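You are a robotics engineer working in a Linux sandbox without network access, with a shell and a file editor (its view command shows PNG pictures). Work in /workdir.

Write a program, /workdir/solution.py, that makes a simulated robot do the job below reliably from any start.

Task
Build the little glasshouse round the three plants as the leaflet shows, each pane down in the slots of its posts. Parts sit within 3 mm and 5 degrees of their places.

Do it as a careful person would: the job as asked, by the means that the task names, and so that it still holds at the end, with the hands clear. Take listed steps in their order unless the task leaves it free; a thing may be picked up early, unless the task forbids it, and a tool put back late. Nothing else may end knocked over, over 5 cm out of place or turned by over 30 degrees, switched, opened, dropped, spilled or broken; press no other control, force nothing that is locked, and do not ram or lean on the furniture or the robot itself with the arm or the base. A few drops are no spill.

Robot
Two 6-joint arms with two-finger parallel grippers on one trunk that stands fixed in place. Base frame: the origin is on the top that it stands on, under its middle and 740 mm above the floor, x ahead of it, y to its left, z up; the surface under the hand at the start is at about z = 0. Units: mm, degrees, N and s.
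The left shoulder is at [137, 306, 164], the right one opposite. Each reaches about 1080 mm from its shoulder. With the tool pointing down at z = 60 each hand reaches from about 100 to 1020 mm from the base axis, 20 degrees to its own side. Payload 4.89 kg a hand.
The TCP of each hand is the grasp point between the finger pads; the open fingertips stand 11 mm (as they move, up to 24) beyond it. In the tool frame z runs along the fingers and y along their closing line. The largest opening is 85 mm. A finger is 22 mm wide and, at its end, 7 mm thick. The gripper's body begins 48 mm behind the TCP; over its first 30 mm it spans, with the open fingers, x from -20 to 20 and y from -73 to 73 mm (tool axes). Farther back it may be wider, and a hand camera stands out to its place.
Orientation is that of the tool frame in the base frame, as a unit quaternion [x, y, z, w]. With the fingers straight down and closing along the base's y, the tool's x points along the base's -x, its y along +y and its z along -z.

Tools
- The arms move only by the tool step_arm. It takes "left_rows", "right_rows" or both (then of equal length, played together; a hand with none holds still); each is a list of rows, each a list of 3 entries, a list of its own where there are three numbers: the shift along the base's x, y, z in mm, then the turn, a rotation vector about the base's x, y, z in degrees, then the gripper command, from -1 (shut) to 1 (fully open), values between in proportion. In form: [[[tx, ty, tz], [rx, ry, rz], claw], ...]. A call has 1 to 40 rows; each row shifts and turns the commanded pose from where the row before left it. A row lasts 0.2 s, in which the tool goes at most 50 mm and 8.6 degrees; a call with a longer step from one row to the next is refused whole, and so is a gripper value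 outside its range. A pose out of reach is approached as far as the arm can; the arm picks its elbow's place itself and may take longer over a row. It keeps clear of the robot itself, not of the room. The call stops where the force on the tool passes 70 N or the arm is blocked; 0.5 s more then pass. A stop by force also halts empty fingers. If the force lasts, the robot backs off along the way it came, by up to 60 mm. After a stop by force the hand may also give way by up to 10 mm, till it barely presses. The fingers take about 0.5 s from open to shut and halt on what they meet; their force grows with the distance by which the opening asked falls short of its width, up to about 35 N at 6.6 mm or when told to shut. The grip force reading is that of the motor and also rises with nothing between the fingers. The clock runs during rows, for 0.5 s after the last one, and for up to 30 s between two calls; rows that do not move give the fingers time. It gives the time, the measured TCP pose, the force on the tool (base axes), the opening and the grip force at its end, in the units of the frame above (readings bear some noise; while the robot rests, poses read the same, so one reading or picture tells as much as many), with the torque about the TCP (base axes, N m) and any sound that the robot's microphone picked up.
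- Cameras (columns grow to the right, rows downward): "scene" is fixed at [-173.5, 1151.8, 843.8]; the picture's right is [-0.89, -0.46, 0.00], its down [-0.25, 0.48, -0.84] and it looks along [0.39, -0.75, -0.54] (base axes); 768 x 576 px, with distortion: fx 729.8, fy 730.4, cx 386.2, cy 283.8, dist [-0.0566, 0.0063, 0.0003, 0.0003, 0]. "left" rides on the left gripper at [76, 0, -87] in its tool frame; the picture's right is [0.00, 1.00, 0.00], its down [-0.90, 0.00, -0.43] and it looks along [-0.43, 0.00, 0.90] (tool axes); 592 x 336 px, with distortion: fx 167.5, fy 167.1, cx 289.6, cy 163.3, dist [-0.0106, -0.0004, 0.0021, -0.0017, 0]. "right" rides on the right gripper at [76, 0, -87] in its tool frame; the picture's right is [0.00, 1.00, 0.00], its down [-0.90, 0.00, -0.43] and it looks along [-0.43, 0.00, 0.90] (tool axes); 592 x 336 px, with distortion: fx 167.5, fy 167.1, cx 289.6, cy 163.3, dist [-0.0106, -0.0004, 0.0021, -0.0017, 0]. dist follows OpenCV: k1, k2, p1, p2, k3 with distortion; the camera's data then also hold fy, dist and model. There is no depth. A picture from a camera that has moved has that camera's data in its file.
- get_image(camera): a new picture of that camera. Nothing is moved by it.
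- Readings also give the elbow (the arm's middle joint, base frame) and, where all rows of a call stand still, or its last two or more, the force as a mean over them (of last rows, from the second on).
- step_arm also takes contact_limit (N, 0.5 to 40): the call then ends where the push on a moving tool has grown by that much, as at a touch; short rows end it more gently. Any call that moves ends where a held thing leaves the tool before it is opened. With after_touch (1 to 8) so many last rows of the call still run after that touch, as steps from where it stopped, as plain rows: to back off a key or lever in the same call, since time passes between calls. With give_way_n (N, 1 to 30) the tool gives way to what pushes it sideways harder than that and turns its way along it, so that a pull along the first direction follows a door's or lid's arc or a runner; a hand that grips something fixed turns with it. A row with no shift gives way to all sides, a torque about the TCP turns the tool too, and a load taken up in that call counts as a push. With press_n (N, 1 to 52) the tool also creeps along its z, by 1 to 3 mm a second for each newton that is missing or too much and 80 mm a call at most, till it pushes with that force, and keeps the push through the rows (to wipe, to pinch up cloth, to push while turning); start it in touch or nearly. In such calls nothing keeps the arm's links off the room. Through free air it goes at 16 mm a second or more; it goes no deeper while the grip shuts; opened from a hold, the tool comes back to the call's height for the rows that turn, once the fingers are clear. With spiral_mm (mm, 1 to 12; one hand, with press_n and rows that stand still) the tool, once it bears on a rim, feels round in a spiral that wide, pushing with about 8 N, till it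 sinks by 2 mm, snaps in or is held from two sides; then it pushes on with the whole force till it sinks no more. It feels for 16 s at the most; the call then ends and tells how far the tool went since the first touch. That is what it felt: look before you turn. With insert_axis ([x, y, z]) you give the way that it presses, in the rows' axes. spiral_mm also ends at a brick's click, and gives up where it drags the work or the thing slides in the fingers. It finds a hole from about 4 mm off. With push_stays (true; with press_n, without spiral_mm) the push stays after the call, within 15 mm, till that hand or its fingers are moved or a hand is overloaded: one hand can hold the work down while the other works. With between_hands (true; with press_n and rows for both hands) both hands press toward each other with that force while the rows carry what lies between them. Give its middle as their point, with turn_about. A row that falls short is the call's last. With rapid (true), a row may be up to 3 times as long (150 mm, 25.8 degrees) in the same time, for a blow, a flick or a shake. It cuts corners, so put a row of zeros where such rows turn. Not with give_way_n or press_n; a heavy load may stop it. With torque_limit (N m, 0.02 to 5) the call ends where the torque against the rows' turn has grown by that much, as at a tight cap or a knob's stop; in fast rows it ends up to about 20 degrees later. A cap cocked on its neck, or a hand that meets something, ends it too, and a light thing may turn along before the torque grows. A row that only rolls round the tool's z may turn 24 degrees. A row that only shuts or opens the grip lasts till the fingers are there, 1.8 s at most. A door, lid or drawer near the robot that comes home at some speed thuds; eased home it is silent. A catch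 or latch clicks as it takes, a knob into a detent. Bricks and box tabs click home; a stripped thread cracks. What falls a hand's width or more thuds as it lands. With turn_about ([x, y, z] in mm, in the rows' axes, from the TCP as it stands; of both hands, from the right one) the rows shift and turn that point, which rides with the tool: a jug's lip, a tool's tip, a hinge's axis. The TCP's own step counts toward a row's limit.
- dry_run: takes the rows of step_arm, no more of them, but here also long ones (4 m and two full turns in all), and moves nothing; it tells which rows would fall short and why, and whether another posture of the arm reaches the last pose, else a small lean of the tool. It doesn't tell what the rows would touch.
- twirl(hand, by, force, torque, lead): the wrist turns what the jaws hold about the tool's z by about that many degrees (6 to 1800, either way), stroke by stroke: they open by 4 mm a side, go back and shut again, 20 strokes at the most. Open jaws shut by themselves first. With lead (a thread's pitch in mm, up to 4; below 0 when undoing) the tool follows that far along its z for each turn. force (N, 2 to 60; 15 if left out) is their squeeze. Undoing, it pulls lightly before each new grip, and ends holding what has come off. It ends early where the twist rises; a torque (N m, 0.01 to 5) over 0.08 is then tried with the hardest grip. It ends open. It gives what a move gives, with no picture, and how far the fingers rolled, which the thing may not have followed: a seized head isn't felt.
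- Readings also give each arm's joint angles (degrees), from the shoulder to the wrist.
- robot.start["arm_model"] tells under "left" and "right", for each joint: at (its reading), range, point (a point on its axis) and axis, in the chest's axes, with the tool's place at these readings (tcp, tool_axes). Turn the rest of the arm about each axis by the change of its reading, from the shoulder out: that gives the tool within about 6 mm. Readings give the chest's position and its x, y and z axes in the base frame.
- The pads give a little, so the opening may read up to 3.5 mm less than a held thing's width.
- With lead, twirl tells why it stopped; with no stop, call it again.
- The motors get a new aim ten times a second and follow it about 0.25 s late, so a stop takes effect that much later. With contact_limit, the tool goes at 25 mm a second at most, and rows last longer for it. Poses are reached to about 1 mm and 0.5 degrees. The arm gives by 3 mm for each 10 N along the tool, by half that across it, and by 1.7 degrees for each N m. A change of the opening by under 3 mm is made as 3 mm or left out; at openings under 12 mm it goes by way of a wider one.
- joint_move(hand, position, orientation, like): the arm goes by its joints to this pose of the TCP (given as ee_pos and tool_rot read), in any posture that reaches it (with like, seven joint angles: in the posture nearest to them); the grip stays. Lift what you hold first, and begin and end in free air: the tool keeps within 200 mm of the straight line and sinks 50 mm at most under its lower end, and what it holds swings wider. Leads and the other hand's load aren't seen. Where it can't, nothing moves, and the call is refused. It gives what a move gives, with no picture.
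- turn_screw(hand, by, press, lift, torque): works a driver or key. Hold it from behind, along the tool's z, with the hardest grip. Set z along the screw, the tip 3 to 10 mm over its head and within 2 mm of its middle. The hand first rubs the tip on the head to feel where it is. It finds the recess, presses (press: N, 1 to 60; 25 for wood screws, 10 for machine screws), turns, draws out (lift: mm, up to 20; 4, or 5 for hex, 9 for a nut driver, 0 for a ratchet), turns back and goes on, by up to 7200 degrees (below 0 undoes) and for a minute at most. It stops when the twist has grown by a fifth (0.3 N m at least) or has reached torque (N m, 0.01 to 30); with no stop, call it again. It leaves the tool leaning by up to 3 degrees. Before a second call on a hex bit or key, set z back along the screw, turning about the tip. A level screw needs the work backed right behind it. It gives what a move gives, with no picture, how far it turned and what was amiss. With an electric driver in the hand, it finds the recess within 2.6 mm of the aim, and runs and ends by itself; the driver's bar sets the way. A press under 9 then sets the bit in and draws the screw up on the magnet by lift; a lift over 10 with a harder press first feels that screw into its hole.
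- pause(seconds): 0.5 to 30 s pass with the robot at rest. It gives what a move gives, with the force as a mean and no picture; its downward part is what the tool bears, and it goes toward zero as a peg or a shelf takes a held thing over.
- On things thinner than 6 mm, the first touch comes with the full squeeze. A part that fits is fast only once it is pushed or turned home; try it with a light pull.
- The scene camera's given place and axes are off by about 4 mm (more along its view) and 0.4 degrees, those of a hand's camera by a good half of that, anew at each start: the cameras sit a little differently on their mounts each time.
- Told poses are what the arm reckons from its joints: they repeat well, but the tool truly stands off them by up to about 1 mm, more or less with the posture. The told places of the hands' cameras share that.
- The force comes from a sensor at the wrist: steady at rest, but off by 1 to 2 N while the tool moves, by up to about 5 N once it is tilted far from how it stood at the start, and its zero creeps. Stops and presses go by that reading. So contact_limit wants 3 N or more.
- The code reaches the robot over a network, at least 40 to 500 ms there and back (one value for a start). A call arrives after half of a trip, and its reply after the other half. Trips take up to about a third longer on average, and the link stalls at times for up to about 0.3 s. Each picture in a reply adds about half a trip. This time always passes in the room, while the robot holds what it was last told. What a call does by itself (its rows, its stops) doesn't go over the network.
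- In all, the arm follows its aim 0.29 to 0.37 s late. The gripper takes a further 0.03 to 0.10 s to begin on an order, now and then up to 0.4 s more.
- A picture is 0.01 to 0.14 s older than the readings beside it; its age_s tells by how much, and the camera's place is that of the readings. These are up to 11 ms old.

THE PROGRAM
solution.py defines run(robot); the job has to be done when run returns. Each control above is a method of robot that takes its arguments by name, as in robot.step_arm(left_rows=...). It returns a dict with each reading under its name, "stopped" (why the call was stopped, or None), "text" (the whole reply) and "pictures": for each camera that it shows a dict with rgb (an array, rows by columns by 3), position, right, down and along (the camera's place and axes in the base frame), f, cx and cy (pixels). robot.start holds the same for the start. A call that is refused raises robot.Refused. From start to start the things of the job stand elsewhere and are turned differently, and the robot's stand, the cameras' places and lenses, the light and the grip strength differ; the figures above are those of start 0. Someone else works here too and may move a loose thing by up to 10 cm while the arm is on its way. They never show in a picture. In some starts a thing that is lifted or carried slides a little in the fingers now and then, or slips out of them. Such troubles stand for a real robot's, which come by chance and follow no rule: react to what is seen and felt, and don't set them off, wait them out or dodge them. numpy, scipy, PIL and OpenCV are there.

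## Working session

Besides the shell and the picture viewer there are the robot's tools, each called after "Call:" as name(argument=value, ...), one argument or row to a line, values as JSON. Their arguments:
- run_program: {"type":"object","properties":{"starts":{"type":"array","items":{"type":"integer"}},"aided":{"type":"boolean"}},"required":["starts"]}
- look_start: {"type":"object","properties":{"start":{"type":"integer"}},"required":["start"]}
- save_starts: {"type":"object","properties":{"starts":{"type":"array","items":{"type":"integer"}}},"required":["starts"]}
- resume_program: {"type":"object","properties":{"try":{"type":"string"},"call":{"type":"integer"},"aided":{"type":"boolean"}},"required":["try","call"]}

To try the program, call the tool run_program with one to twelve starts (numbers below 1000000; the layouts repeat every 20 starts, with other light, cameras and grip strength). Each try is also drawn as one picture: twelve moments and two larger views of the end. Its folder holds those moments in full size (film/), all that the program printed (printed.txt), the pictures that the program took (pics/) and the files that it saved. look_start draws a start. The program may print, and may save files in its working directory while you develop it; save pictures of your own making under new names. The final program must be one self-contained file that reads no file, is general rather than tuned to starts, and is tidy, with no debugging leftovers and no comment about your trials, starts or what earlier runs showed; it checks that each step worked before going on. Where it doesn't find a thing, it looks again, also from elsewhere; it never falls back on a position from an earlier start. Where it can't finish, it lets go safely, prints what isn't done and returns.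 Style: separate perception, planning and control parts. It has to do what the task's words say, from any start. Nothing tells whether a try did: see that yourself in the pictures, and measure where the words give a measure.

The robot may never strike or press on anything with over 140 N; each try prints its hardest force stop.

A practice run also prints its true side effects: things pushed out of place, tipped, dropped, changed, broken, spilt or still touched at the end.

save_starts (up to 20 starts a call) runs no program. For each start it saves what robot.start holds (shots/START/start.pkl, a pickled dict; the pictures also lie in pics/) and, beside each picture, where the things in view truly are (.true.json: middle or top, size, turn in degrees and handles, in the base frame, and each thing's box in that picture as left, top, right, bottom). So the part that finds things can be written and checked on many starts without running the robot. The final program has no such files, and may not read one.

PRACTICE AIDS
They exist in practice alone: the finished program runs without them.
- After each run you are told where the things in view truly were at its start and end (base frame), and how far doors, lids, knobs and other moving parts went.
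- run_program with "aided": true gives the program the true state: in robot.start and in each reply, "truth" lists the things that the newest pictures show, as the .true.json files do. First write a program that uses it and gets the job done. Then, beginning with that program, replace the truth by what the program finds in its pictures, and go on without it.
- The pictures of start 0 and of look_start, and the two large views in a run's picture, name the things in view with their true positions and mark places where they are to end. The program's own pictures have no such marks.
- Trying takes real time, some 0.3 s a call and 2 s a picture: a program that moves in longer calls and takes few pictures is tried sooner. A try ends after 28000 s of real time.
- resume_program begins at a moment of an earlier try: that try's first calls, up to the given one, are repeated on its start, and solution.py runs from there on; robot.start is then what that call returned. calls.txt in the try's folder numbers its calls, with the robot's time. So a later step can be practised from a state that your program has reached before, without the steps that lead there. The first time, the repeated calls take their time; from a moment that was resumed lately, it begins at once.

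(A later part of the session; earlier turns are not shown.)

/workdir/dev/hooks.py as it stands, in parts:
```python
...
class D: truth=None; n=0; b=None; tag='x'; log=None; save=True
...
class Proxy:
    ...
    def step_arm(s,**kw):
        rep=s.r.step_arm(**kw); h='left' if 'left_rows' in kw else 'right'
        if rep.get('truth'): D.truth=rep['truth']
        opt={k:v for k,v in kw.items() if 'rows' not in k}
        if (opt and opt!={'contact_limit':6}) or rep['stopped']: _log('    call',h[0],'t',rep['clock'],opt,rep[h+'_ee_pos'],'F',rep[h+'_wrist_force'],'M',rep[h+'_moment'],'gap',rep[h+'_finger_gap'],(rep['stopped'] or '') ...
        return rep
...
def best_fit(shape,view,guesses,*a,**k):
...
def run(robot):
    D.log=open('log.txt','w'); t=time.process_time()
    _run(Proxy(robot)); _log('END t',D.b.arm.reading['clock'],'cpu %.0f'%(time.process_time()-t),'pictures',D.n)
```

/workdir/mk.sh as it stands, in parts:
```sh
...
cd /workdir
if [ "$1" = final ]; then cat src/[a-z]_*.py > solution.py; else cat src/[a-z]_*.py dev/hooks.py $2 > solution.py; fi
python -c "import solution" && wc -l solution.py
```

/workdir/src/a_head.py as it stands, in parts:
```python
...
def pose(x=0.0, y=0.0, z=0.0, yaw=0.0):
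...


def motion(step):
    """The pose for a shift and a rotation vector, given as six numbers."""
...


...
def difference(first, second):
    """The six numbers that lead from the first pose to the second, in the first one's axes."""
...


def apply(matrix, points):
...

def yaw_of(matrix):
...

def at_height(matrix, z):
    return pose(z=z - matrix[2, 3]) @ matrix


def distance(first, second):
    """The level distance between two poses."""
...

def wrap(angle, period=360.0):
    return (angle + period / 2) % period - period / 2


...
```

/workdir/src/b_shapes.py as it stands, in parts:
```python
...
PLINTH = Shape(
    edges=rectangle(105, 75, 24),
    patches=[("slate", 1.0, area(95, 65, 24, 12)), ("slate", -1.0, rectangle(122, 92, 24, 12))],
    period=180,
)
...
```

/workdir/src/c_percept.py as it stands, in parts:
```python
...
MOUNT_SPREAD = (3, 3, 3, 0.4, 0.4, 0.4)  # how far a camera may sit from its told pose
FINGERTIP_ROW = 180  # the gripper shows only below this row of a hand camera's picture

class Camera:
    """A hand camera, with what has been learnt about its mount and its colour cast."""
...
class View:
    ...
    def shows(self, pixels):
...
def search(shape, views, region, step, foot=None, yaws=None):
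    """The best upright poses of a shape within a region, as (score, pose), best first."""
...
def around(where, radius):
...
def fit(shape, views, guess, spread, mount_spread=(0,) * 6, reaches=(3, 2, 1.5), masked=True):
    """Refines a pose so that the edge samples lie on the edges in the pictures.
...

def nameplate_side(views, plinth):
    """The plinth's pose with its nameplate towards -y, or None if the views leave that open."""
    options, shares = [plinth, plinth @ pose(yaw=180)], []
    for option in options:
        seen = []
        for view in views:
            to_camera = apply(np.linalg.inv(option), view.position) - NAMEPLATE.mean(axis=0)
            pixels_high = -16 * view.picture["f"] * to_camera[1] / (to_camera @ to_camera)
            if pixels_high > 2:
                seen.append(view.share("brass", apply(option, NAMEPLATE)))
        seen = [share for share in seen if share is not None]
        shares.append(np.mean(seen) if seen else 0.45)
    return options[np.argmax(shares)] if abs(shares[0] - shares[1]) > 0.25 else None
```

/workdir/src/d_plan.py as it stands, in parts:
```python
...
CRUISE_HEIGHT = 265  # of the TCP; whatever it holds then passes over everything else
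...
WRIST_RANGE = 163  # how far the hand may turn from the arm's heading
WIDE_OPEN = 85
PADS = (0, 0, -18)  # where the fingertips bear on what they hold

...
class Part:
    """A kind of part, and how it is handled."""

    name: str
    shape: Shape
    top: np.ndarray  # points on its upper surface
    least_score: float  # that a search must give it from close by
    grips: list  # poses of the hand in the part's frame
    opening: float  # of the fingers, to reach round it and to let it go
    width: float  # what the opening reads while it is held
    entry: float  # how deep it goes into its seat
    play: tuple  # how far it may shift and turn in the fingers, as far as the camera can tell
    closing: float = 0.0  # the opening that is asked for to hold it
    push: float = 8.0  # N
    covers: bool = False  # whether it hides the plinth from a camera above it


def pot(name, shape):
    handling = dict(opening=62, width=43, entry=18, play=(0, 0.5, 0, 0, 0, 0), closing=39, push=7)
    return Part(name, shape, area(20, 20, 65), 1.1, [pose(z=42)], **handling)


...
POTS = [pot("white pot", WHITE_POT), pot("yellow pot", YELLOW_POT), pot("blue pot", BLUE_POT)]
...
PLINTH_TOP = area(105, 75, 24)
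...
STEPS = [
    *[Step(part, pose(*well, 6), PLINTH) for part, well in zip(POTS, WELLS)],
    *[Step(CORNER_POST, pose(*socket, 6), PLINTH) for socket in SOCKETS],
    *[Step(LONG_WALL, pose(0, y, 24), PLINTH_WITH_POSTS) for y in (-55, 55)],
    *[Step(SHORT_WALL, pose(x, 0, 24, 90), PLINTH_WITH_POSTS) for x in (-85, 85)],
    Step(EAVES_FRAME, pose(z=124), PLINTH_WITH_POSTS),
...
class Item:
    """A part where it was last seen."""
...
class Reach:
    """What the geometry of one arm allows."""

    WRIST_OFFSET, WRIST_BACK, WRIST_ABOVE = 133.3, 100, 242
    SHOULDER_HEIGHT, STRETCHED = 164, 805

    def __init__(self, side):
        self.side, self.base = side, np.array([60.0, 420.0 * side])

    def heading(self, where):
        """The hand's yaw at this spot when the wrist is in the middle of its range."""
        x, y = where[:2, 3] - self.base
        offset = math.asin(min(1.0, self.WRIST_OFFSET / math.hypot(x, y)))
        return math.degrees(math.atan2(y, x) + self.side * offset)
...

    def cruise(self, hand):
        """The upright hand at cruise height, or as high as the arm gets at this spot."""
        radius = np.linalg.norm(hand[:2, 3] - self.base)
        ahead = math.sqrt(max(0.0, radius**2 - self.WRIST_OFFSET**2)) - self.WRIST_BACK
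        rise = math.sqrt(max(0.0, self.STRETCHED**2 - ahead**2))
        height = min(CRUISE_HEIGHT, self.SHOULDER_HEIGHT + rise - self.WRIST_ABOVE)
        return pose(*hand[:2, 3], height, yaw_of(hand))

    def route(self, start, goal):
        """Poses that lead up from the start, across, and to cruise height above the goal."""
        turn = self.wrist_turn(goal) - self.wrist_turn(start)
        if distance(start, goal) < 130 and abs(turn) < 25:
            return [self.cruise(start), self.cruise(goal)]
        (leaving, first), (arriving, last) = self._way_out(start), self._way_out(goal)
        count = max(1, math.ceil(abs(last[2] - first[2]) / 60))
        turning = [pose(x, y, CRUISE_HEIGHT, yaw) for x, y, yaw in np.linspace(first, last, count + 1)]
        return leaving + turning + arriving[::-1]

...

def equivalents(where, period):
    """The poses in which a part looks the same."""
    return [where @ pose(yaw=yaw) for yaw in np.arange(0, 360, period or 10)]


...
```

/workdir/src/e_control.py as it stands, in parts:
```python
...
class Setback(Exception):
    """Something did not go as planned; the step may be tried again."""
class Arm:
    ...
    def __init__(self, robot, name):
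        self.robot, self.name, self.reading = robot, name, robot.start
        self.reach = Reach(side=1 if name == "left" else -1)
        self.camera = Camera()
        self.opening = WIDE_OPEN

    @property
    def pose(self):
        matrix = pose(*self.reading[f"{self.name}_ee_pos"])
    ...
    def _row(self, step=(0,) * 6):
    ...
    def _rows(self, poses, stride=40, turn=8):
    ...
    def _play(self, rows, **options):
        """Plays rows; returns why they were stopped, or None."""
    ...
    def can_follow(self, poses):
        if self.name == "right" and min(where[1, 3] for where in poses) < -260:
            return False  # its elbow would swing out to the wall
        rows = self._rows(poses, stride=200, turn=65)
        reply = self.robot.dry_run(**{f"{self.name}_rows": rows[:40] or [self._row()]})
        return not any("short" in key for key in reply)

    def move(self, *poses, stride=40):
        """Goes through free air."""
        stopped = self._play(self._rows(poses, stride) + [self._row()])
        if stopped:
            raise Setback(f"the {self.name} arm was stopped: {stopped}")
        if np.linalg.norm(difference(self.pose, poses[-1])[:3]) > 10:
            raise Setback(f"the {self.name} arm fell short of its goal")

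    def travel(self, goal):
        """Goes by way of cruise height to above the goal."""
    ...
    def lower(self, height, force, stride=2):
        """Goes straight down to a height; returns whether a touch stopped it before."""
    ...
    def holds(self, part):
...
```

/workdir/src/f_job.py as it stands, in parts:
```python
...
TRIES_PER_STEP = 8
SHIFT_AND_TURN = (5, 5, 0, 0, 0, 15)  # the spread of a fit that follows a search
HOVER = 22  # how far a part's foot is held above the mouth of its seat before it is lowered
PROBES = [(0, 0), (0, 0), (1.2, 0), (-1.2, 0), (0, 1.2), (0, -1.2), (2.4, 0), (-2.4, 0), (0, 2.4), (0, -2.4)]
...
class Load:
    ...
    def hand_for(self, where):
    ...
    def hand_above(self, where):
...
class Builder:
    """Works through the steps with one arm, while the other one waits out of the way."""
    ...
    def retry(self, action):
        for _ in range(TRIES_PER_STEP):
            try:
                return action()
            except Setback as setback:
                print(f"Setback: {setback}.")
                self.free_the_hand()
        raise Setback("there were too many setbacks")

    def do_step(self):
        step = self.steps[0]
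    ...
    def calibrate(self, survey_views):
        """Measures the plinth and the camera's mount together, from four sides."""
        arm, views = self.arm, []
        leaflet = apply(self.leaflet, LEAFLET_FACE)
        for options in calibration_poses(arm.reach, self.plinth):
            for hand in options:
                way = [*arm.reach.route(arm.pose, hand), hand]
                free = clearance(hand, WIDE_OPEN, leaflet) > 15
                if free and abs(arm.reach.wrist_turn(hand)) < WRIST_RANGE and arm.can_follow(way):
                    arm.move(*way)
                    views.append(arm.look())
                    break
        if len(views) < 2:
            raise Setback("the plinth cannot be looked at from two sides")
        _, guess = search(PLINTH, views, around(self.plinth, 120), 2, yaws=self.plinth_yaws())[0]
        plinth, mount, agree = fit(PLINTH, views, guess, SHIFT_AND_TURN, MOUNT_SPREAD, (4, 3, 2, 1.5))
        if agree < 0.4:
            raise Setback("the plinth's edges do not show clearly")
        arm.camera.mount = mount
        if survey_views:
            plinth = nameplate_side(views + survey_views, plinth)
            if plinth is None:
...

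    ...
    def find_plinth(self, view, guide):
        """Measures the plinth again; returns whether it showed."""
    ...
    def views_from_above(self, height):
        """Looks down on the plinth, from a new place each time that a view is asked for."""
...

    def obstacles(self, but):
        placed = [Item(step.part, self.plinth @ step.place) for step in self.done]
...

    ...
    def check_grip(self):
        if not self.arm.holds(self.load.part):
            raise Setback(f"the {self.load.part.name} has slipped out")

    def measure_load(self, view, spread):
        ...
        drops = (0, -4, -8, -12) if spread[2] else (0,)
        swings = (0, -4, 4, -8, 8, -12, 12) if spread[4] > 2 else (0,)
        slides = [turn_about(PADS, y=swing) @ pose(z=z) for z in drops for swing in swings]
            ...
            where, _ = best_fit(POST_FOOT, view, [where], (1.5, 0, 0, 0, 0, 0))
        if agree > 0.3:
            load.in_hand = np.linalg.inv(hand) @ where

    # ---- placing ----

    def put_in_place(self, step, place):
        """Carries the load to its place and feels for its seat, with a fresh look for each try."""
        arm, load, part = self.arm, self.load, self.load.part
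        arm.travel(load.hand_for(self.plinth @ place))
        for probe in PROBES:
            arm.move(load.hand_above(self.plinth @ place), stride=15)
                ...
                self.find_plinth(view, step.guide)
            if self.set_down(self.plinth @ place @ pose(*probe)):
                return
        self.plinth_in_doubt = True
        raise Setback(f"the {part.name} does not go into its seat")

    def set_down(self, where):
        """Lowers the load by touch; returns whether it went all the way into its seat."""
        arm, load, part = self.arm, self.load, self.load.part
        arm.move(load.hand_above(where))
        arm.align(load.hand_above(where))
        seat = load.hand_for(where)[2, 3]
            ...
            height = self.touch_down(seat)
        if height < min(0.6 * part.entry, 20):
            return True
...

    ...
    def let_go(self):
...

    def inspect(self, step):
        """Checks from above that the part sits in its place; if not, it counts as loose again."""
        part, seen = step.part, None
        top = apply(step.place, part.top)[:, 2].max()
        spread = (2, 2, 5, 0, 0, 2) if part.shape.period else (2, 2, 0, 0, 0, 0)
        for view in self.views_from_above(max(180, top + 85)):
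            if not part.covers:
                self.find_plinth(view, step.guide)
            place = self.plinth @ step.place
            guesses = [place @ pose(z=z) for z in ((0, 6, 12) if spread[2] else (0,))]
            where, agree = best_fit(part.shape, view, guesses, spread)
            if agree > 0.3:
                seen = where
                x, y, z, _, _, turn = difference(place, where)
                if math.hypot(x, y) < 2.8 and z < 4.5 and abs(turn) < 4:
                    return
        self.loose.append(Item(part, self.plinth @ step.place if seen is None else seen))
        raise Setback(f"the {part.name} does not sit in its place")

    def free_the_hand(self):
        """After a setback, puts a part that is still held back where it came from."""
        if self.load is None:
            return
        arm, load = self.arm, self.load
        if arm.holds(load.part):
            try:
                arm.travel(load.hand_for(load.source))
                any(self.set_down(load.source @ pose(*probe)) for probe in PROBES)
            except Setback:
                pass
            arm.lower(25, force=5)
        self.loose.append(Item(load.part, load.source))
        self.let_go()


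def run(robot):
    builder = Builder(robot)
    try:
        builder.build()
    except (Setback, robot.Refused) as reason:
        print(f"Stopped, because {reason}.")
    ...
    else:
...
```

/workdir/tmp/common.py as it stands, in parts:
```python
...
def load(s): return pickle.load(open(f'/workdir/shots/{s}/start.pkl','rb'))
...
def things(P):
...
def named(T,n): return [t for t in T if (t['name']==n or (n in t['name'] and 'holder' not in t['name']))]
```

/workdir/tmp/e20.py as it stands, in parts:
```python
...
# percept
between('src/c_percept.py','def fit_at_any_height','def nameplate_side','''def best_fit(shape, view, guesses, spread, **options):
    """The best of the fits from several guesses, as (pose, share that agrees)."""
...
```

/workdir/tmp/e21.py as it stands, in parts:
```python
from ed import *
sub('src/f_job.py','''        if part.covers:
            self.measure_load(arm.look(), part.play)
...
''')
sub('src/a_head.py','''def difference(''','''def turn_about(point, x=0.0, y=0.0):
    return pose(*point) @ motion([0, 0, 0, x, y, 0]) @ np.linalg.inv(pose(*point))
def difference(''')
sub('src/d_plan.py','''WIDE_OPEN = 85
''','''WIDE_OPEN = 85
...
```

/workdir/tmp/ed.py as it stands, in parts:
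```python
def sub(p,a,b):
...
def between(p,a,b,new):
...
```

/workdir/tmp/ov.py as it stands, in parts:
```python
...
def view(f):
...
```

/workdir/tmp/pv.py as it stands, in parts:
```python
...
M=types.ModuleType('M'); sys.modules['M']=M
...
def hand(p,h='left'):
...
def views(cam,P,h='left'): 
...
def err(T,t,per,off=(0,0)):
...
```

View /workdir/tmp/m.png

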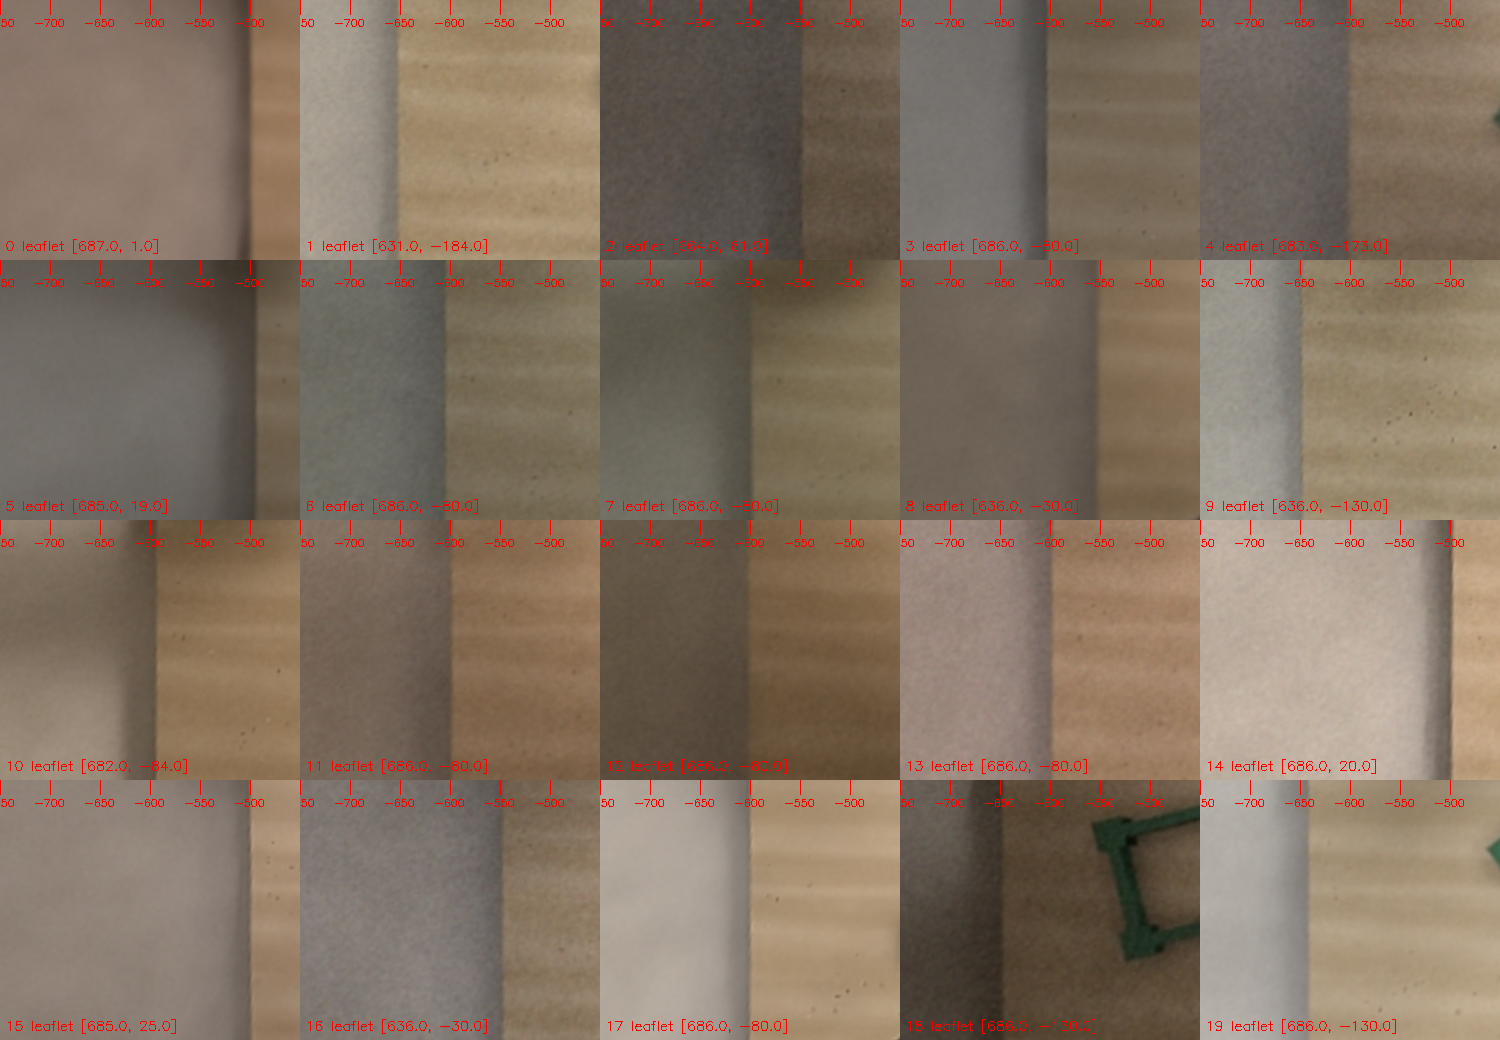

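```bash
cd /workdir/tmp && cat > t14.py <<'EOF'
from ov import *
import itertools
for d in sorted(glob.glob('/workdir/runs/01[345]_start*')):
  for h in ('left','right'):
    fs=sorted(glob.glob(d+'/x*_%s_*cal.pkl'%h))
    if not fs: continue
    P=[pickle.load(open(f,'rb')) for f in fs]; cam=M.Camera(); cam.table_colours=list(P[0]['table']); V=views(cam,P,h)
    t=named(things(P),'plinth')[0]; pl=P[0]['plinth']
    sc,guess=M.search(M.PLINTH,V,M.around(pl,120),2,yaws=M.yaw_of(pl)+np.arange(-60,61,1.5))[0]
    R=[]; t0=time.time()
    for x,y in itertools.product((0,-4,4),repeat=2):
        cam.mount=np.array([x,y,0,0,0,0.])
        w,m,ag=M.fit(M.PLINTH,V,guess,M.SHIFT_AND_TURN,M.MOUNT_SPREAD,(4,3,2,1.5)); R.append((ag,w,m))
    ag,w,m=max(R,key=lambda r:r[0]); cam.mount=np.zeros(6)
    print(d[-7:],h,len(V),'guess',np.round(err(guess,t,180),1),'agree',np.round([r[0] for r in R],2),np.round(m,1),np.round(err(w,t,180),1),'%.0fs'%(time.time()-t0))
EOF
python t14.py; python - <<'EOF'
import sys; sys.path.insert(0,'/workdir/tmp')
from common import *
import math
def elbow(x,y,z):
    dx,dy=x-60,y+420; r=math.hypot(dx,dy); a=math.sqrt(r*r-133.3**2)-100; rise=z+242-164; d=math.hypot(a,rise)
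    e=math.atan2(rise,a)+math.acos(min(1,(425**2+d*d-392**2)/(2*425*d))); h=math.atan2(dy,dx)-math.asin(133.3/r)
    return round(60+425*math.cos(e)*math.cos(h)),round(-420+425*math.cos(e)*math.sin(h)),round(164+425*math.sin(e))
for s in range(20):
    S=load(s); p=S['right_ee_pos']; print(s,p,S['right_elbow'],elbow(*p),elbow(p[0],p[1],340),'left',S['left_ee_pos'])
EOF
```

```text
start20 left 4 guess [-1.   1.   0.2] agree [1.   1.   1.   0.99 0.99 1.   1.   1.   1.  ] [-0.4 -0.9 -2.2  0.1  0.1 -0.1] [0.  0.1 0. ] 1s
start22 left 4 guess [-1.  -2.   1.1] agree [0.98 0.61 0.98 0.98 0.69 0.98 0.98 0.68 0.98] [-1.1  0.8  1.8 -0.2  0.  -0.1] [-1.  -0.2 -0. ] 1s
start23 left 4 guess [ 1.  -1.   0.8] agree [0.99 0.99 0.99 0.99 0.99 0.99 0.69 0.7  0.69] [-1.8  0.4 -0.8  0.2 -0.2 -0. ] [ 0.5 -0.4  0.1] 1s
start24 left 4 guess [ 1.  -1.  -0.1] agree [0.93 0.93 0.93 0.93 0.93 0.93 0.93 0.93 0.93] [ 0.9 -1.7  1.3 -0.2 -0.3 -0.4] [ 0.3 -0.4  0. ] 1s
start24 left 4 guess [ 1.   1.  -0.1] agree [0.94 0.94 0.94 0.94 0.94 0.94 0.94 0.94 0.94] [ 0.1 -1.2  1.2 -0.1 -0.2 -0.1] [ 0.3 -0.3  0.2] 1s
start48 left 4 guess [-2.  -4.   0.3] agree [1.   1.   0.91 1.   1.   0.69 1.   1.   0.83] [ 1.3 -2.2 -3.3  0.1 -0.1  0.2] [-1.2 -0.4 -0.1] 1s
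start49 left 4 guess [ 0.   1.  -0.4] agree [0.99 0.99 0.99 0.99 0.48 0.99 0.99 0.99 0.99] [ 2.1  1.1 -1.7  0.1 -0.2  0.1] [ 0.   0.4 -0.1] 1s
start50 left 4 guess [ 4.  -4.   0.8] agree [0.65 0.96 0.65 0.96 0.96 0.96 0.65 0.62 0.65] [-2.7 -2.5 -1.2  0.1 -0.2 -0.1] [-1.  -1.3  0.1] 1s
start51 left 4 guess [1.  0.  0.3] agree [0.99 0.99 0.99 0.99 0.99 0.99 0.99 0.66 0.46] [-1.  -2.   3.2  0.2 -0.4  0. ] [-0.3 -0.2 -0.2] 1s
start52 left 4 guess [ 0. -1.  0.] agree [0.95 0.95 0.95 0.95 0.95 0.89 0.95 0.95 0.95] [ 0.7 -2.7  0.5 -0.1  0.2  0.1] [-0.2 -0.1 -0.3] 1s
start53 left 4 guess [0.  0.  0.4] agree [0.98 0.98 0.98 0.98 0.98 0.98 0.98 0.98 0.98] [-1.4 -1.4 -1.1  0.1 -0.   0. ] [ 0.3 -0.5 -0.4] 1s
start54 left 4 guess [ 0.  -1.   0.3] agree [0.97 0.97 0.97 0.97 0.97 0.97 0.67 0.52 0.67] [-1.3  0.2  1.8  0.1 -0.4  0.2] [-0.   0.2  0.6] 1s
start54 right 4 guess [-0.2  0.4  0.5] agree [0.86 0.62 0.86 0.86 0.63 0.86 0.86 0.64 0.86] [-0.3 -0.5  4.6 -0.  -0.2  0.2] [-0.3  0.5  0.5] 1s
start55 left 3 guess [1.  0.  0.7] agree [1.   1.   1.   1.   1.   0.67 1.   1.   1.  ] [ 0.9 -0.3 -4.7  0.1 -0.1  0.2] [ 1.1 -0.6  0.4] 1s
start56 left 4 guess [ 1.  -1.   0.9] agree [0.98 0.98 0.98 0.98 0.98 0.98 0.98 0.98 0.61] [-2.7 -1.7  0.5  0.1 -0.  -0.1] [-0.2 -0.7 -0.2] 1s
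start56 right 4 guess [-0.6 -0.6 -0.3] agree [0.82 0.82 0.82 0.61 0.55 0.38 0.82 0.82 0.82] [ 1.5 -1.3  3.  -0.2 -0.2  0. ] [ 0.2 -0.9 -0.3] 1s
start57 left 4 guess [-1.   0.   0.3] agree [1.   1.   1.   0.68 0.77 0.68 1.   1.   1.  ] [ 3.3  0.7  0.  -0.  -0.   0.2] [ 0.2 -0.1  0.2] 1s
start58 left 4 guess [ 2. -1. -0.] agree [1.   1.   1.   1.   1.   1.   0.69 0.69 0.68] [-3.2 -1.   0.3  0.2 -0.1  0.1] [ 1.1 -1.1 -0.4] 1s
start59 left 4 guess [0.  0.  1.7] agree [0.96 0.59 0.96 0.96 0.62 0.96 0.96 0.47 0.96] [-1.1  1.1  0.4 -0.1 -0.2 -0.2] [-0.4  0.2  0.4] 1s
start59 right 4 guess [ 1.8 -2.1  0.4] agree [0.96 0.96 0.96 0.96 0.96 0.96 0.96 0.96 0.96] [-0.9 -0.5  6.7  0.2 -0.2  0.2] [ 0.3 -0.5  0.5] 1s
0 [474.3, 24.9, 277.9] [143.0, -354.9, 576.0] (147, -361, 576) (144, -363, 577) left [492.9, 550.1, 329.2]
1 [541.6, -146.7, 317.4] [102.1, -400.9, 587.1] (105, -407, 586) (104, -408, 587) left [516.3, 219.2, 319.2]
2 [388.4, 13.2, 345.6] [83.1, -393.1, 588.0] (87, -398, 588) (87, -398, 588) left [494.9, 430.1, 258.7]
3 [606.8, -140.8, 288.8] [164.9, -386.0, 575.1] (166, -392, 575) (164, -393, 575) left [626.6, 392.3, 312.8]
4 [529.8, -185.4, 297.2] [77.2, -409.1, 589.0] (79, -416, 589) (76, -417, 589) left [530.3, 291.7, 295.8]
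5 [473.4, -33.9, 346.6] [106.9, -385.9, 584.8] (110, -392, 585) (110, -392, 585) left [463.0, 520.0, 276.4]
6 [549.9, -112.0, 253.3] [133.1, -388.1, 581.0] (136, -394, 581) (127, -397, 583) left [684.9, 324.0, 252.1]
7 [548.0, -121.5, 312.9] [120.1, -393.0, 584.0] (122, -400, 584) (121, -400, 584) left [704.6, 359.4, 251.6]
8 [547.0, -124.2, 337.8] [117.0, -395.1, 585.0] (119, -401, 584) (119, -401, 584) left [471.4, 401.2, 281.1]
9 [550.2, -108.5, 341.5] [126.1, -390.2, 583.0] (129, -396, 583) (129, -396, 583) left [604.9, 272.3, 338.1]
10 [612.7, -145.3, 298.2] [167.2, -385.9, 573.9] (169, -393, 574) (167, -393, 574) left [559.4, 286.8, 329.8]
11 [548.6, -117.4, 329.3] [122.1, -391.9, 584.0] (124, -399, 584) (124, -399, 584) left [643.3, 311.6, 248.9]
12 [539.0, -155.2, 284.7] [99.8, -402.1, 587.1] (102, -409, 587) (98, -410, 587) left [564.7, 258.0, 340.4]
13 [644.8, -295.3, 311.0] [151.9, -414.0, 579.1] (152, -421, 579) (151, -421, 579) left [601.0, 376.9, 314.1]
14 [474.9, 1.4, 333.1] [127.1, -369.1, 581.0] (131, -375, 581) (131, -375, 581) left [532.0, 463.2, 256.0]
15 [559.2, -43.3, 271.3] [169.0, -362.0, 571.1] (172, -368, 571) (168, -370, 572) left [479.6, 393.4, 294.8]
16 [474.2, 20.8, 321.8] [136.9, -359.1, 577.8] (141, -365, 577) (141, -365, 578) left [529.6, 454.0, 344.4]
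17 [536.0, -164.6, 323.4] [89.1, -406.1, 587.9] (91, -412, 588) (91, -412, 588) left [608.9, 272.8, 306.6]
18 [659.3, -392.0, 272.9] [157.8, -430.0, 578.0] (156, -437, 578) (152, -436, 579) left [532.6, 176.2, 253.1]
19 [529.5, -184.5, 306.7] [76.0, -408.8, 588.9] (78, -416, 589) (76, -417, 589) left [639.1, 234.3, 253.1]
```

```bash
cd /workdir/tmp && cat > t15.py <<'EOF'
from ov import *
import re,collections
R=collections.defaultdict(list)
for d in sorted(glob.glob('/workdir/runs/01[345]_start*')):
  if d.endswith('50'): continue
  for f in sorted(glob.glob(d+'/x*done.pkl')):
    v,H,p=view(f); st=M.STEPS[p['step']]; part=st.part
    b=M.Builder.__new__(M.Builder); b.plinth=p['plinth']
    if not part.covers: b.find_plinth(v,st.guide)
    place=b.plinth@st.place
    spread=(2,2,0,0,0,0) if not part.shape.period else (2,2,5,2,2,2) if part.covers else (2,2,5,0,0,2)
    w,ag=M.best_fit(part.shape,v,[place@M.pose(z=z) for z in ((0,6,12) if spread[2] else (0,))],spread)
    dd=M.apply(np.linalg.inv(place)@w,part.top)-part.top
    e=M.difference(place,w)
    R[part.name].append((ag,math.hypot(*e[:2]) if 0 else np.hypot(*e[:2]),e[2],dd[:,2].max(),np.hypot(*e[3:5]),abs(e[5]),f[14:]))
for k,L in R.items():
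    A=np.array([l[:6] for l in L]); print(k,len(L),'agree',np.round(np.percentile(A[:,0],[0,5,50]),2),'xy',np.round(np.percentile(A[:,1],[50,95,100]),1),'zmax',np.round(np.percentile(A[:,3],[0,50,95,100]),1),'tilt',np.round(np.percentile(A[:,4],[50,100]),1),'turn',np.round(A[:,5].max(),1))
    for l in L:
        if l[0]<0.3 or l[1]>2.5 or l[3]>(2.5 if k in('roof','eaves frame') else 4.5): print('    ',np.round(l[:6],1),l[6])
EOF
python t15.py
```

```text
white pot 16 agree [0.75 0.84 1.  ] xy [0.8 1.3 1.4] zmax [0. 0. 0. 0.] tilt [0. 0.] turn 0.0
yellow pot 15 agree [0.31 0.33 0.41] xy [1.  1.5 1.6] zmax [0. 0. 0. 0.] tilt [0. 0.] turn 0.0
blue pot 15 agree [0.59 0.59 0.72] xy [0.9 1.6 1.9] zmax [0. 0. 0. 0.] tilt [0. 0.] turn 0.0
corner post 63 agree [0.41 0.54 0.81] xy [0.9 2.6 3.4] zmax [-3.   0.5  5.2  8.1] tilt [0. 0.] turn 1.4
     [0.7 3.  4.8 4.8 0.  0.3] 013_start20/x034_left_04done.pkl
     [0.7 2.9 4.2 4.2 0.  0.1] 013_start22/x034_left_04done.pkl
     [0.6 3.4 5.3 5.3 0.  0.7] 015_start51/x032_left_04done.pkl
     [0.7 2.7 5.6 5.6 0.  1.2] 015_start52/x028_left_03done.pkl
     [0.5 0.5 8.1 8.1 0.  1.1] 015_start54/x028_left_03done.pkl
     [0.6 2.2 5.3 5.3 0.  0.3] 015_start54/x041_left_06done.pkl
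long pane 28 agree [0.55 0.56 0.74] xy [1.4 2.3 2.4] zmax [-4.5 -2.5  0.9  1.3] tilt [0. 0.] turn 0.5
short pane 28 agree [0.34 0.38 0.51] xy [0.8 1.7 1.8] zmax [-3.5 -1.6 -0.1  0.8] tilt [0. 0.] turn 0.6
eaves frame 24 agree [0.74 0.77 0.89] xy [0.6 3.6 4.3] zmax [-0.4  0.2  8.2  9.3] tilt [0.2 2.4] turn 0.4
     [0.9 4.3 4.9 9.3 2.4 0.3] 015_start52/x073_left_11done.pkl
     [0.9 3.9 4.3 8.5 2.4 0.4] 015_start52/x074_left_11done.pkl
     [0.7 2.  3.6 6.2 1.4 0.4] 015_start52/x075_left_11done.pkl
roof 22 agree [0.58 0.59 0.68] xy [1.1 2.2 3.7] zmax [-0.9  1.   5.9  6.1] tilt [0.4 1.1] turn 1.2
     [0.7 1.5 1.  2.9 0.9 0.1] 013_start20/x078_left_12done.pkl
     [0.7 1.4 1.9 3.1 0.7 0. ] 013_start24/x083_left_12done.pkl
     [0.6 2.2 4.4 5.7 0.7 0.2] 013_start24/x085_left_12done.pkl
     [0.7 3.7 5.  6.1 0.6 0.3] 013_start24/x087_left_12done.pkl
     [0.6 1.8 3.7 5.9 1.1 1.2] 015_start52/x082_left_12done.pkl
```

```bash
cd /workdir && cat > tmp/e23.py <<'EOF'
from ed import *
# geometry
sub('src/a_head.py','''def at_height(''','''def tilt_of(matrix):
    return math.degrees(math.acos(min(1.0, matrix[2, 2])))


def at_height(''')
sub('src/a_head.py','''def wrap(''','''def track(poses, spacing=30.0):
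    """Closely spaced poses along the straight lines that join the given ones."""
    dense = [poses[0]]
    for start, goal in zip(poses, poses[1:]):
        step = difference(start, goal)
        count = max(1, math.ceil(np.linalg.norm(step[:3]) / spacing))
        dense += [start @ motion(step * (k + 1) / count) for k in range(count)]
    return dense


def wrap(''')
# perception
sub('src/c_percept.py','''def nameplate_side''','''def fit_with_mount(shape, views, guess):
    """Fits a pose and the camera's mount together; returns both and the share that agrees."""
    camera, fits = views[0].camera, []
    for x, y in itertools.product((0, -4, 4), repeat=2):
        camera.mount = np.array([x, y, 0, 0, 0, 0], float)
        fits.append(fit(shape, views, guess, SHIFT_AND_TURN, MOUNT_SPREAD, reaches=(4, 3, 2, 1.5)))
    camera.mount = np.zeros(6)
    return max(fits, key=lambda result: result[2])


def nameplate_side''')
sub('src/c_percept.py','''FINGERTIP_ROW = 180''','''SHIFT_AND_TURN = (5, 5, 0, 0, 0, 15)  # how far a pose from a search may be off
FINGERTIP_ROW = 180''')
sub('src/f_job.py','''SHIFT_AND_TURN = (5, 5, 0, 0, 0, 15)  # the spread of a fit that follows a search
''','')
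sub('src/f_job.py','''fit(PLINTH, views, guess, SHIFT_AND_TURN, MOUNT_SPREAD, (4, 3, 2, 1.5))
        if agree < 0.4:''','''fit_with_mount(PLINTH, views, guess)
        if agree < 0.6:''')
# planning
sub('src/d_plan.py','''    covers: bool = False  # whether it hides the plinth from a camera above it
''','''    covers: bool = False  # whether it hides the plinth from a camera above it

    @property
    def slack(self):
        """Up to this height above its seat it is surely in it, and not on its rim."""
        return min(0.55 * self.entry, 20)
''')
sub('src/d_plan.py','''WIDE_OPEN = 85
''','''ELBOW_LIMIT = -475  # the least y of an elbow that keeps it off the wall on the right
WIDE_OPEN = 85
''')
sub('src/d_plan.py','''    SHOULDER_HEIGHT, STRETCHED = 164, 805
''','''    SHOULDER_HEIGHT, UPPER_ARM, FOREARM, STRETCHED = 164, 425, 392, 805
''')
between('src/d_plan.py','    def cruise(self','    def route(self','''    def _wrist_ahead(self, hand):
        """How far the wrist stands ahead of the shoulder, for an upright hand."""
        radius = np.linalg.norm(hand[:2, 3] - self.base)
        return math.sqrt(max(0.0, radius**2 - self.WRIST_OFFSET**2)) - self.WRIST_BACK

    def elbow_y(self, hand):
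        ahead, rise = self._wrist_ahead(hand), hand[2, 3] + self.WRIST_ABOVE - self.SHOULDER_HEIGHT
        span = math.hypot(ahead, rise)
        cosine = (self.UPPER_ARM**2 + span**2 - self.FOREARM**2) / (2 * self.UPPER_ARM * span)
        out = self.UPPER_ARM * math.cos(math.atan2(rise, ahead) + math.acos(min(1.0, cosine)))
        return self.base[1] + out * math.sin(math.radians(self.heading(hand)))

    def spares_wall(self, poses):
        return all(self.elbow_y(hand) > ELBOW_LIMIT for hand in track(poses))

    def cruise(self, hand):
        """The upright hand at cruise height, or as high as the arm gets at this spot."""
        rise = math.sqrt(max(0.0, self.STRETCHED**2 - self._wrist_ahead(hand) ** 2))
        height = min(CRUISE_HEIGHT, self.SHOULDER_HEIGHT + rise - self.WRIST_ABOVE)
        return pose(*hand[:2, 3], height, yaw_of(hand))

''')
sub('src/d_plan.py','''def equivalents(''','''def low_route(route, obstacles):
    """The route for a hand with a pot, brought as far down as the things below it allow."""
    rings = [(50, -42), (80, 18), (130, 45)]  # out to each radius, the lower end of pot or hand
    hands = track([at_height(hand, 0) for hand in route])
    spots = np.array([hand[:2, 3] for hand in hands])
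    away = np.linalg.norm(spots[:, None] - obstacles[:, :2], axis=2)
    least = np.full(len(spots), PLINTH_TOP[0, 2] - rings[0][1])
    for radius, low in rings:
        least = np.maximum(least, np.where(away < radius, obstacles[:, 2] - low, 0).max(axis=1))
    apart = np.linalg.norm(spots[:, None] - spots, axis=2)
    heights = 20 + (least - 1.5 * np.maximum(apart - 30, 0)).max(axis=1)
    return [at_height(hand, min(z, CRUISE_HEIGHT)) for hand, z in zip(hands, heights)]


def equivalents(''')
# control
sub('src/e_control.py','''        if self.name == "right" and min(where[1, 3] for where in poses) < -260:
            return False  # its elbow would swing out to the wall
''','''        if not self.reach.spares_wall([self.pose, *poses]):
            return False
''')
sub('src/e_control.py','''        stopped = self._play(self._rows(poses, stride) + [self._row()])
        if stopped:
            raise Setback(f"the {self.name} arm was stopped: {stopped}")
''','''        if not self.reach.spares_wall([self.pose, *poses]):
            raise Setback(f"the {self.name} elbow would come too near the wall")
        stopped = self._play(self._rows(poses, stride) + [self._row()])
        if stopped and "left the tool" in stopped:
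            raise Setback("a part has slipped out of the fingers")
        if stopped:
            self.bumps += 1
            raise Setback(f"the {self.name} arm was {stopped}")
''')
sub('src/e_control.py','''        self.opening = WIDE_OPEN

''','''        self.opening = WIDE_OPEN
        self.bumps = 0

''')
# job
sub('src/f_job.py','''                self.free_the_hand()
        raise''','''                self.free_the_hand()
                if self.arm.bumps > 1:
                    raise Setback("something is in the arm's way") from setback
        raise''')
sub('src/f_job.py','''(0, -4, 4, -8, 8, -12, 12) if''','''range(-20, 21, 5) if''')
sub('src/f_job.py','''        if agree > 0.3:
            load.in_hand = np.linalg.inv(hand) @ where
''','''        if agree > 0.3:
            in_hand = np.linalg.inv(hand) @ where
            if tilt_of(in_hand) > 4:
                raise Setback(f"the {load.part.name} has swung round in the fingers")
            load.in_hand = in_hand
''')
sub('src/f_job.py','''        arm.travel(load.hand_for(self.plinth @ place))
        for probe''','''        self.carry_to(self.plinth @ place)
        self.plinth_in_doubt = True
        for probe''')
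sub('src/f_job.py','''pose(*probe)):
                return
        self.plinth_in_doubt = True
''','''pose(*probe)):
                self.plinth_in_doubt = False
                return
''')
sub('src/f_job.py','''            self.plinth_in_doubt = True
            raise Setback(f"the {self.load''','''            raise Setback(f"the {self.load''')
sub('src/f_job.py','''    def put_in_place(self''','''    def carry_to(self, where):
        """Takes the load to above a place; the plants are carried low."""
        arm = self.arm
        route = arm.reach.route(arm.pose, self.load.hand_for(where))
        if self.load.part in POTS:
            low = low_route(route, self.obstacles())
            route = low if arm.can_follow(low) else route
        arm.move(*route, stride=30)

    def put_in_place(self''')
sub('src/f_job.py','def obstacles(self, but):','def obstacles(self, but=None):')
sub('src/f_job.py','''        arm.move(load.hand_above(where))
        arm.align''','''        arm.move(load.hand_above(where), stride=15)
        arm.align''')
sub('src/f_job.py','if height < min(0.6 * part.entry, 20):','if height < part.slack:')
between('src/f_job.py','    def inspect','def run(robot)','''    def inspect(self, step):
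        """Checks from above that the part sits in its place; if not, it counts as loose again."""
        part = step.part
        height = max(180, apply(step.place, part.top)[:, 2].max() + 85)
        looks = (self.judge(step, view) for view in self.views_from_above(height))
        sits, where = next(looks, (False, self.plinth @ step.place))
        if sits or [sits for sits, _ in itertools.islice(looks, 2)] == [True, True]:
            return
        self.loose.append(Item(part, pose(*where[:3, 3], yaw_of(where))))
        raise Setback(f"the {part.name} does not sit in its place")

    def judge(self, step, view):
        """Whether a view shows the step's part in its place, and the pose that it shows."""
        part = step.part
        if not part.covers:
            self.find_plinth(view, step.guide)
        place = self.plinth @ step.place
        tilt = 2 if part.covers else 0
        spread = (2, 2, 0, 0, 0, 0) if part in POTS else (2, 2, 5, tilt, tilt, 2)
        guesses = [place @ pose(z=z) for z in ((0, 6, 12, 18) if spread[2] else (0,))]
        where, agree = best_fit(part.shape, view, guesses, spread)
        if agree < 0.25:
            return False, place
        raised = (apply(where, part.top) - apply(place, part.top))[:, 2].max()
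        return distance(where, place) < 3.5 and raised < part.slack, where

    def free_the_hand(self):
        """After a setback, puts a part that is still held back where it came from."""
        if self.load is None:
            return
        arm, load = self.arm, self.load
        if arm.holds(load.part):
            try:
                self.carry_to(load.source)
                probes = PROBES if load.part.shape.foot else PROBES[:1]
                any(self.set_down(load.source @ pose(*probe)) for probe in probes)
            except Setback:
                pass
            arm.lower(25, force=5)
        self.loose.append(Item(load.part, load.source))
        self.let_go()


''')
sub('dev/hooks.py',"        if rep.get('truth'): D.truth=rep['truth']\n","        if rep.get('truth'): D.truth=rep['truth']\n        if h=='right': D.elbow=min(getattr(D,'elbow',0),rep['right_elbow'][1])\n")
sub('dev/hooks.py',"'pictures',D.n)","'pictures',D.n,'elbow',D.elbow)")
EOF
cd tmp && python e23.py && cd .. && ./mk.sh dev dev/stats.py
```

```text
1372 solution.py
```

Call:
run_program(
  starts=[50,52,54],
  aided=true,
)

```text
start 50: the program ran to its end; ended at 731 s after 469 calls; force stops 0; side effects: none; picture: runs/016_start50/film.png
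truly, at the start (base frame, mm): slate plinth middle [231.0, 15.0, 12.0], turned -172.0 degrees; small maroon houseleek middle [489.0, -89.0, 31.0], turned -58.0 degrees; small spiky haworthia middle [393.0, 139.0, 33.0], turned 12.0 degrees; small red-tipped echeveria middle [391.0, -47.0, 29.0], turned -173.0 degrees; corner post middle [549.0, 343.0, 70.0], turned -97.0 degrees; corner post middle [543.0, 293.0, 70.0], turned -97.0 degrees; corner post middle [537.0, 243.0, 70.0], turned -97.0 degrees; corner post middle [531.0, 194.0, 70.0], turned -97.0 degrees; long pane middle [402.0, 281.0, 56.0], turned -97.0 degrees; long pane middle [363.0, 286.0, 56.0], turned -97.0 degrees; short pane middle [323.0, 291.0, 56.0], turned -97.0 degrees; short pane middle [283.0, 296.0, 56.0], turned -97.0 degrees; eaves frame middle [221.0, -213.0, 8.0], turned 104.0 degrees; gabled roof middle [491.0, -254.0, 39.0], turned -92.0 degrees; glasshouse leaflet middle [682.0, -84.0, 133.0], turned -89.0 degrees; corner post holder middle [540.0, 268.0, 11.0], turned -97.0 degrees
truly, at the end (base frame, mm): slate plinth middle [231.0, 15.0, 12.0], turned -172.0 degrees; small maroon houseleek middle [282.0, 21.0, 37.0], turned 10.0 degrees; small spiky haworthia middle [230.0, 15.0, 39.0], turned -71.0 degrees; small red-tipped echeveria middle [179.0, 7.0, 35.0], turned -155.0 degrees; corner post middle [154.0, -52.0, 69.0], turned 98.0 degrees; corner post middle [323.0, -28.0, 69.0], turned -172.0 degrees; corner post middle [307.0, 81.0, 69.0], turned -82.0 degrees; corner post middle [139.0, 58.0, 69.0], turned -82.0 degrees; long pane middle [222.0, 69.0, 74.0], turned -172.0 degrees; long pane middle [238.0, -40.0, 74.0], turned -172.0 degrees; short pane middle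 [146.0, 3.0, 74.0], turned 98.0 degrees; short pane middle [315.0, 27.0, 74.0], turned 98.0 degrees; eaves frame middle [231.0, 14.0, 132.0], turned -172.0 degrees; gabled roof middle [231.0, 14.0, 172.0], turned 8.0 degrees; pane holder middle [354.0, 287.0, 11.0], turned -97.0 degrees
Setback: the eaves frame has swung round in the fingers.
The glasshouse is built.

start 52: the program ran to its end; ended at 847 s after 497 calls; force stops 0; side effects: none; picture: runs/016_start52/film.png
truly, at the start (base frame, mm): slate plinth middle [280.0, -1.0, 12.0], turned 172.0 degrees; small maroon houseleek middle [545.0, -112.0, 31.0], turned -7.0 degrees; small spiky haworthia middle [455.0, 56.0, 33.0], turned 112.0 degrees; small red-tipped echeveria middle [540.0, -2.0, 29.0], turned 8.0 degrees; corner post middle [422.0, 314.0, 70.0], turned -71.0 degrees; corner post middle [438.0, 267.0, 70.0], turned -71.0 degrees; corner post middle [455.0, 220.0, 70.0], turned -71.0 degrees; corner post middle [471.0, 172.0, 70.0], turned -71.0 degrees; long pane middle [304.0, 215.0, 56.0], turned -82.0 degrees; long pane middle [265.0, 210.0, 56.0], turned -82.0 degrees; short pane middle [225.0, 205.0, 56.0], turned -82.0 degrees; short pane middle [185.0, 199.0, 56.0], turned -82.0 degrees; eaves frame middle [127.0, -233.0, 8.0], turned -174.0 degrees; gabled roof middle [478.0, -310.0, 39.0], turned -94.0 degrees; potted yellow-green haworthia middle [732.0, 330.0, 39.0], turned -81.0 degrees; glasshouse leaflet middle [686.0, -80.0, 133.0], turned -90.0 degrees
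truly, at the end (base frame, mm): slate plinth middle [279.0, -1.0, 12.0], turned 172.0 degrees; small maroon houseleek middle [330.0, -8.0, 37.0], turned -16.0 degrees; small spiky haworthia middle [278.0, -2.0, 39.0], turned 124.0 degrees; small red-tipped echeveria middle [227.0, 7.0, 35.0], turned 0.0 degrees; corner post middle [355.0, -68.0, 69.0], turned 171.0 degrees; corner post middle [187.0, -43.0, 69.0], turned -99.0 degrees; corner post middle [371.0, 41.0, 69.0], turned -99.0 degrees; corner post middle [203.0, 66.0, 69.0], turned -99.0 degrees; long pane middle [287.0, 53.0, 74.0], turned -8.0 degrees; long pane middle [271.0, -56.0, 74.0], turned -8.0 degrees; short pane middle [196.0, 11.0, 74.0], turned -98.0 degrees; short pane middle [363.0, -13.0, 74.0], turned -98.0 degrees; eaves frame middle [279.0, -1.0, 132.0], turned 172.0 degrees; gabled roof middle [279.0, -1.0, 172.0], turned -9.0 degrees; pane holder middle [245.0, 207.0, 11.0], turned -83.0 degrees; corner post holder middle [447.0, 244.0, 11.0], turned -70.0 degrees
Setback: the eaves frame has swung round in the fingers.
Setback: the fingers did not close on the eaves frame.
Setback: the eaves frame has been moved.
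Setback: the eaves frame has swung round in the fingers.
Setback: the eaves frame has been moved.
The glasshouse is built.

start 54: the program ran to its end; ended at 878 s after 516 calls; force stops 0; side effects: none; picture: runs/016_start54/film.png
truly, at the start (base frame, mm): slate plinth middle [320.0, 113.0, 12.0], turned 85.0 degrees; small maroon houseleek middle [533.0, 15.0, 31.0], turned -3.0 degrees; small spiky haworthia middle [486.0, 195.0, 33.0], turned -118.0 degrees; small red-tipped echeveria middle [497.0, 111.0, 29.0], turned 68.0 degrees; corner post middle [519.0, 472.0, 70.0], turned -103.0 degrees; corner post middle [508.0, 423.0, 70.0], turned -103.0 degrees; corner post middle [497.0, 375.0, 70.0], turned -103.0 degrees; corner post middle [485.0, 326.0, 70.0], turned -103.0 degrees; long pane middle [339.0, 408.0, 56.0], turned -63.0 degrees; long pane middle [303.0, 389.0, 56.0], turned -63.0 degrees; short pane middle [268.0, 371.0, 56.0], turned -63.0 degrees; short pane middle [232.0, 353.0, 56.0], turned -63.0 degrees; eaves frame middle [245.0, -172.0, 8.0], turned -154.0 degrees; gabled roof middle [459.0, -139.0, 39.0], turned -92.0 degrees; glasshouse leaflet middle [686.0, 20.0, 133.0], turned -90.0 degrees; corner post holder middle [502.0, 399.0, 11.0], turned -103.0 degrees
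truly, at the end (base frame, mm): slate plinth middle [320.0, 113.0, 12.0], turned 85.0 degrees; small maroon houseleek middle [316.0, 62.0, 37.0], turned -8.0 degrees; small spiky haworthia middle [320.0, 114.0, 39.0], turned 57.0 degrees; small red-tipped echeveria middle [324.0, 166.0, 35.0], turned -7.0 degrees; corner post middle [258.0, 33.0, 69.0], turned -94.0 degrees; corner post middle [381.0, 194.0, 69.0], turned 175.0 degrees; corner post middle [368.0, 24.0, 69.0], turned 175.0 degrees; corner post middle [272.0, 202.0, 69.0], turned -95.0 degrees; long pane middle [265.0, 117.0, 74.0], turned -94.0 degrees; long pane middle [375.0, 108.0, 74.0], turned -94.0 degrees; short pane middle [313.0, 29.0, 74.0], turned -5.0 degrees; short pane middle [327.0, 198.0, 74.0], turned -4.0 degrees; eaves frame middle [320.0, 113.0, 132.0], turned 86.0 degrees; gabled roof middle [320.0, 112.0, 172.0], turned -94.0 degrees; glasshouse leaflet middle [686.0, 20.0, 133.0], turned -90.0 degrees; pane holder middle [303.0, 389.0, 11.0], turned -63.0 degrees
Setback: a part has slipped out of the fingers.
LOST long pane hand [340.6, 409.1, 250.6] from [340.7, 408.4] [([343.0, 410.0, 55.0], 5), ([375.0, 108.0, 74.0], 0)]
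Setback: the short pane has been moved.
The glasshouse is built.
```

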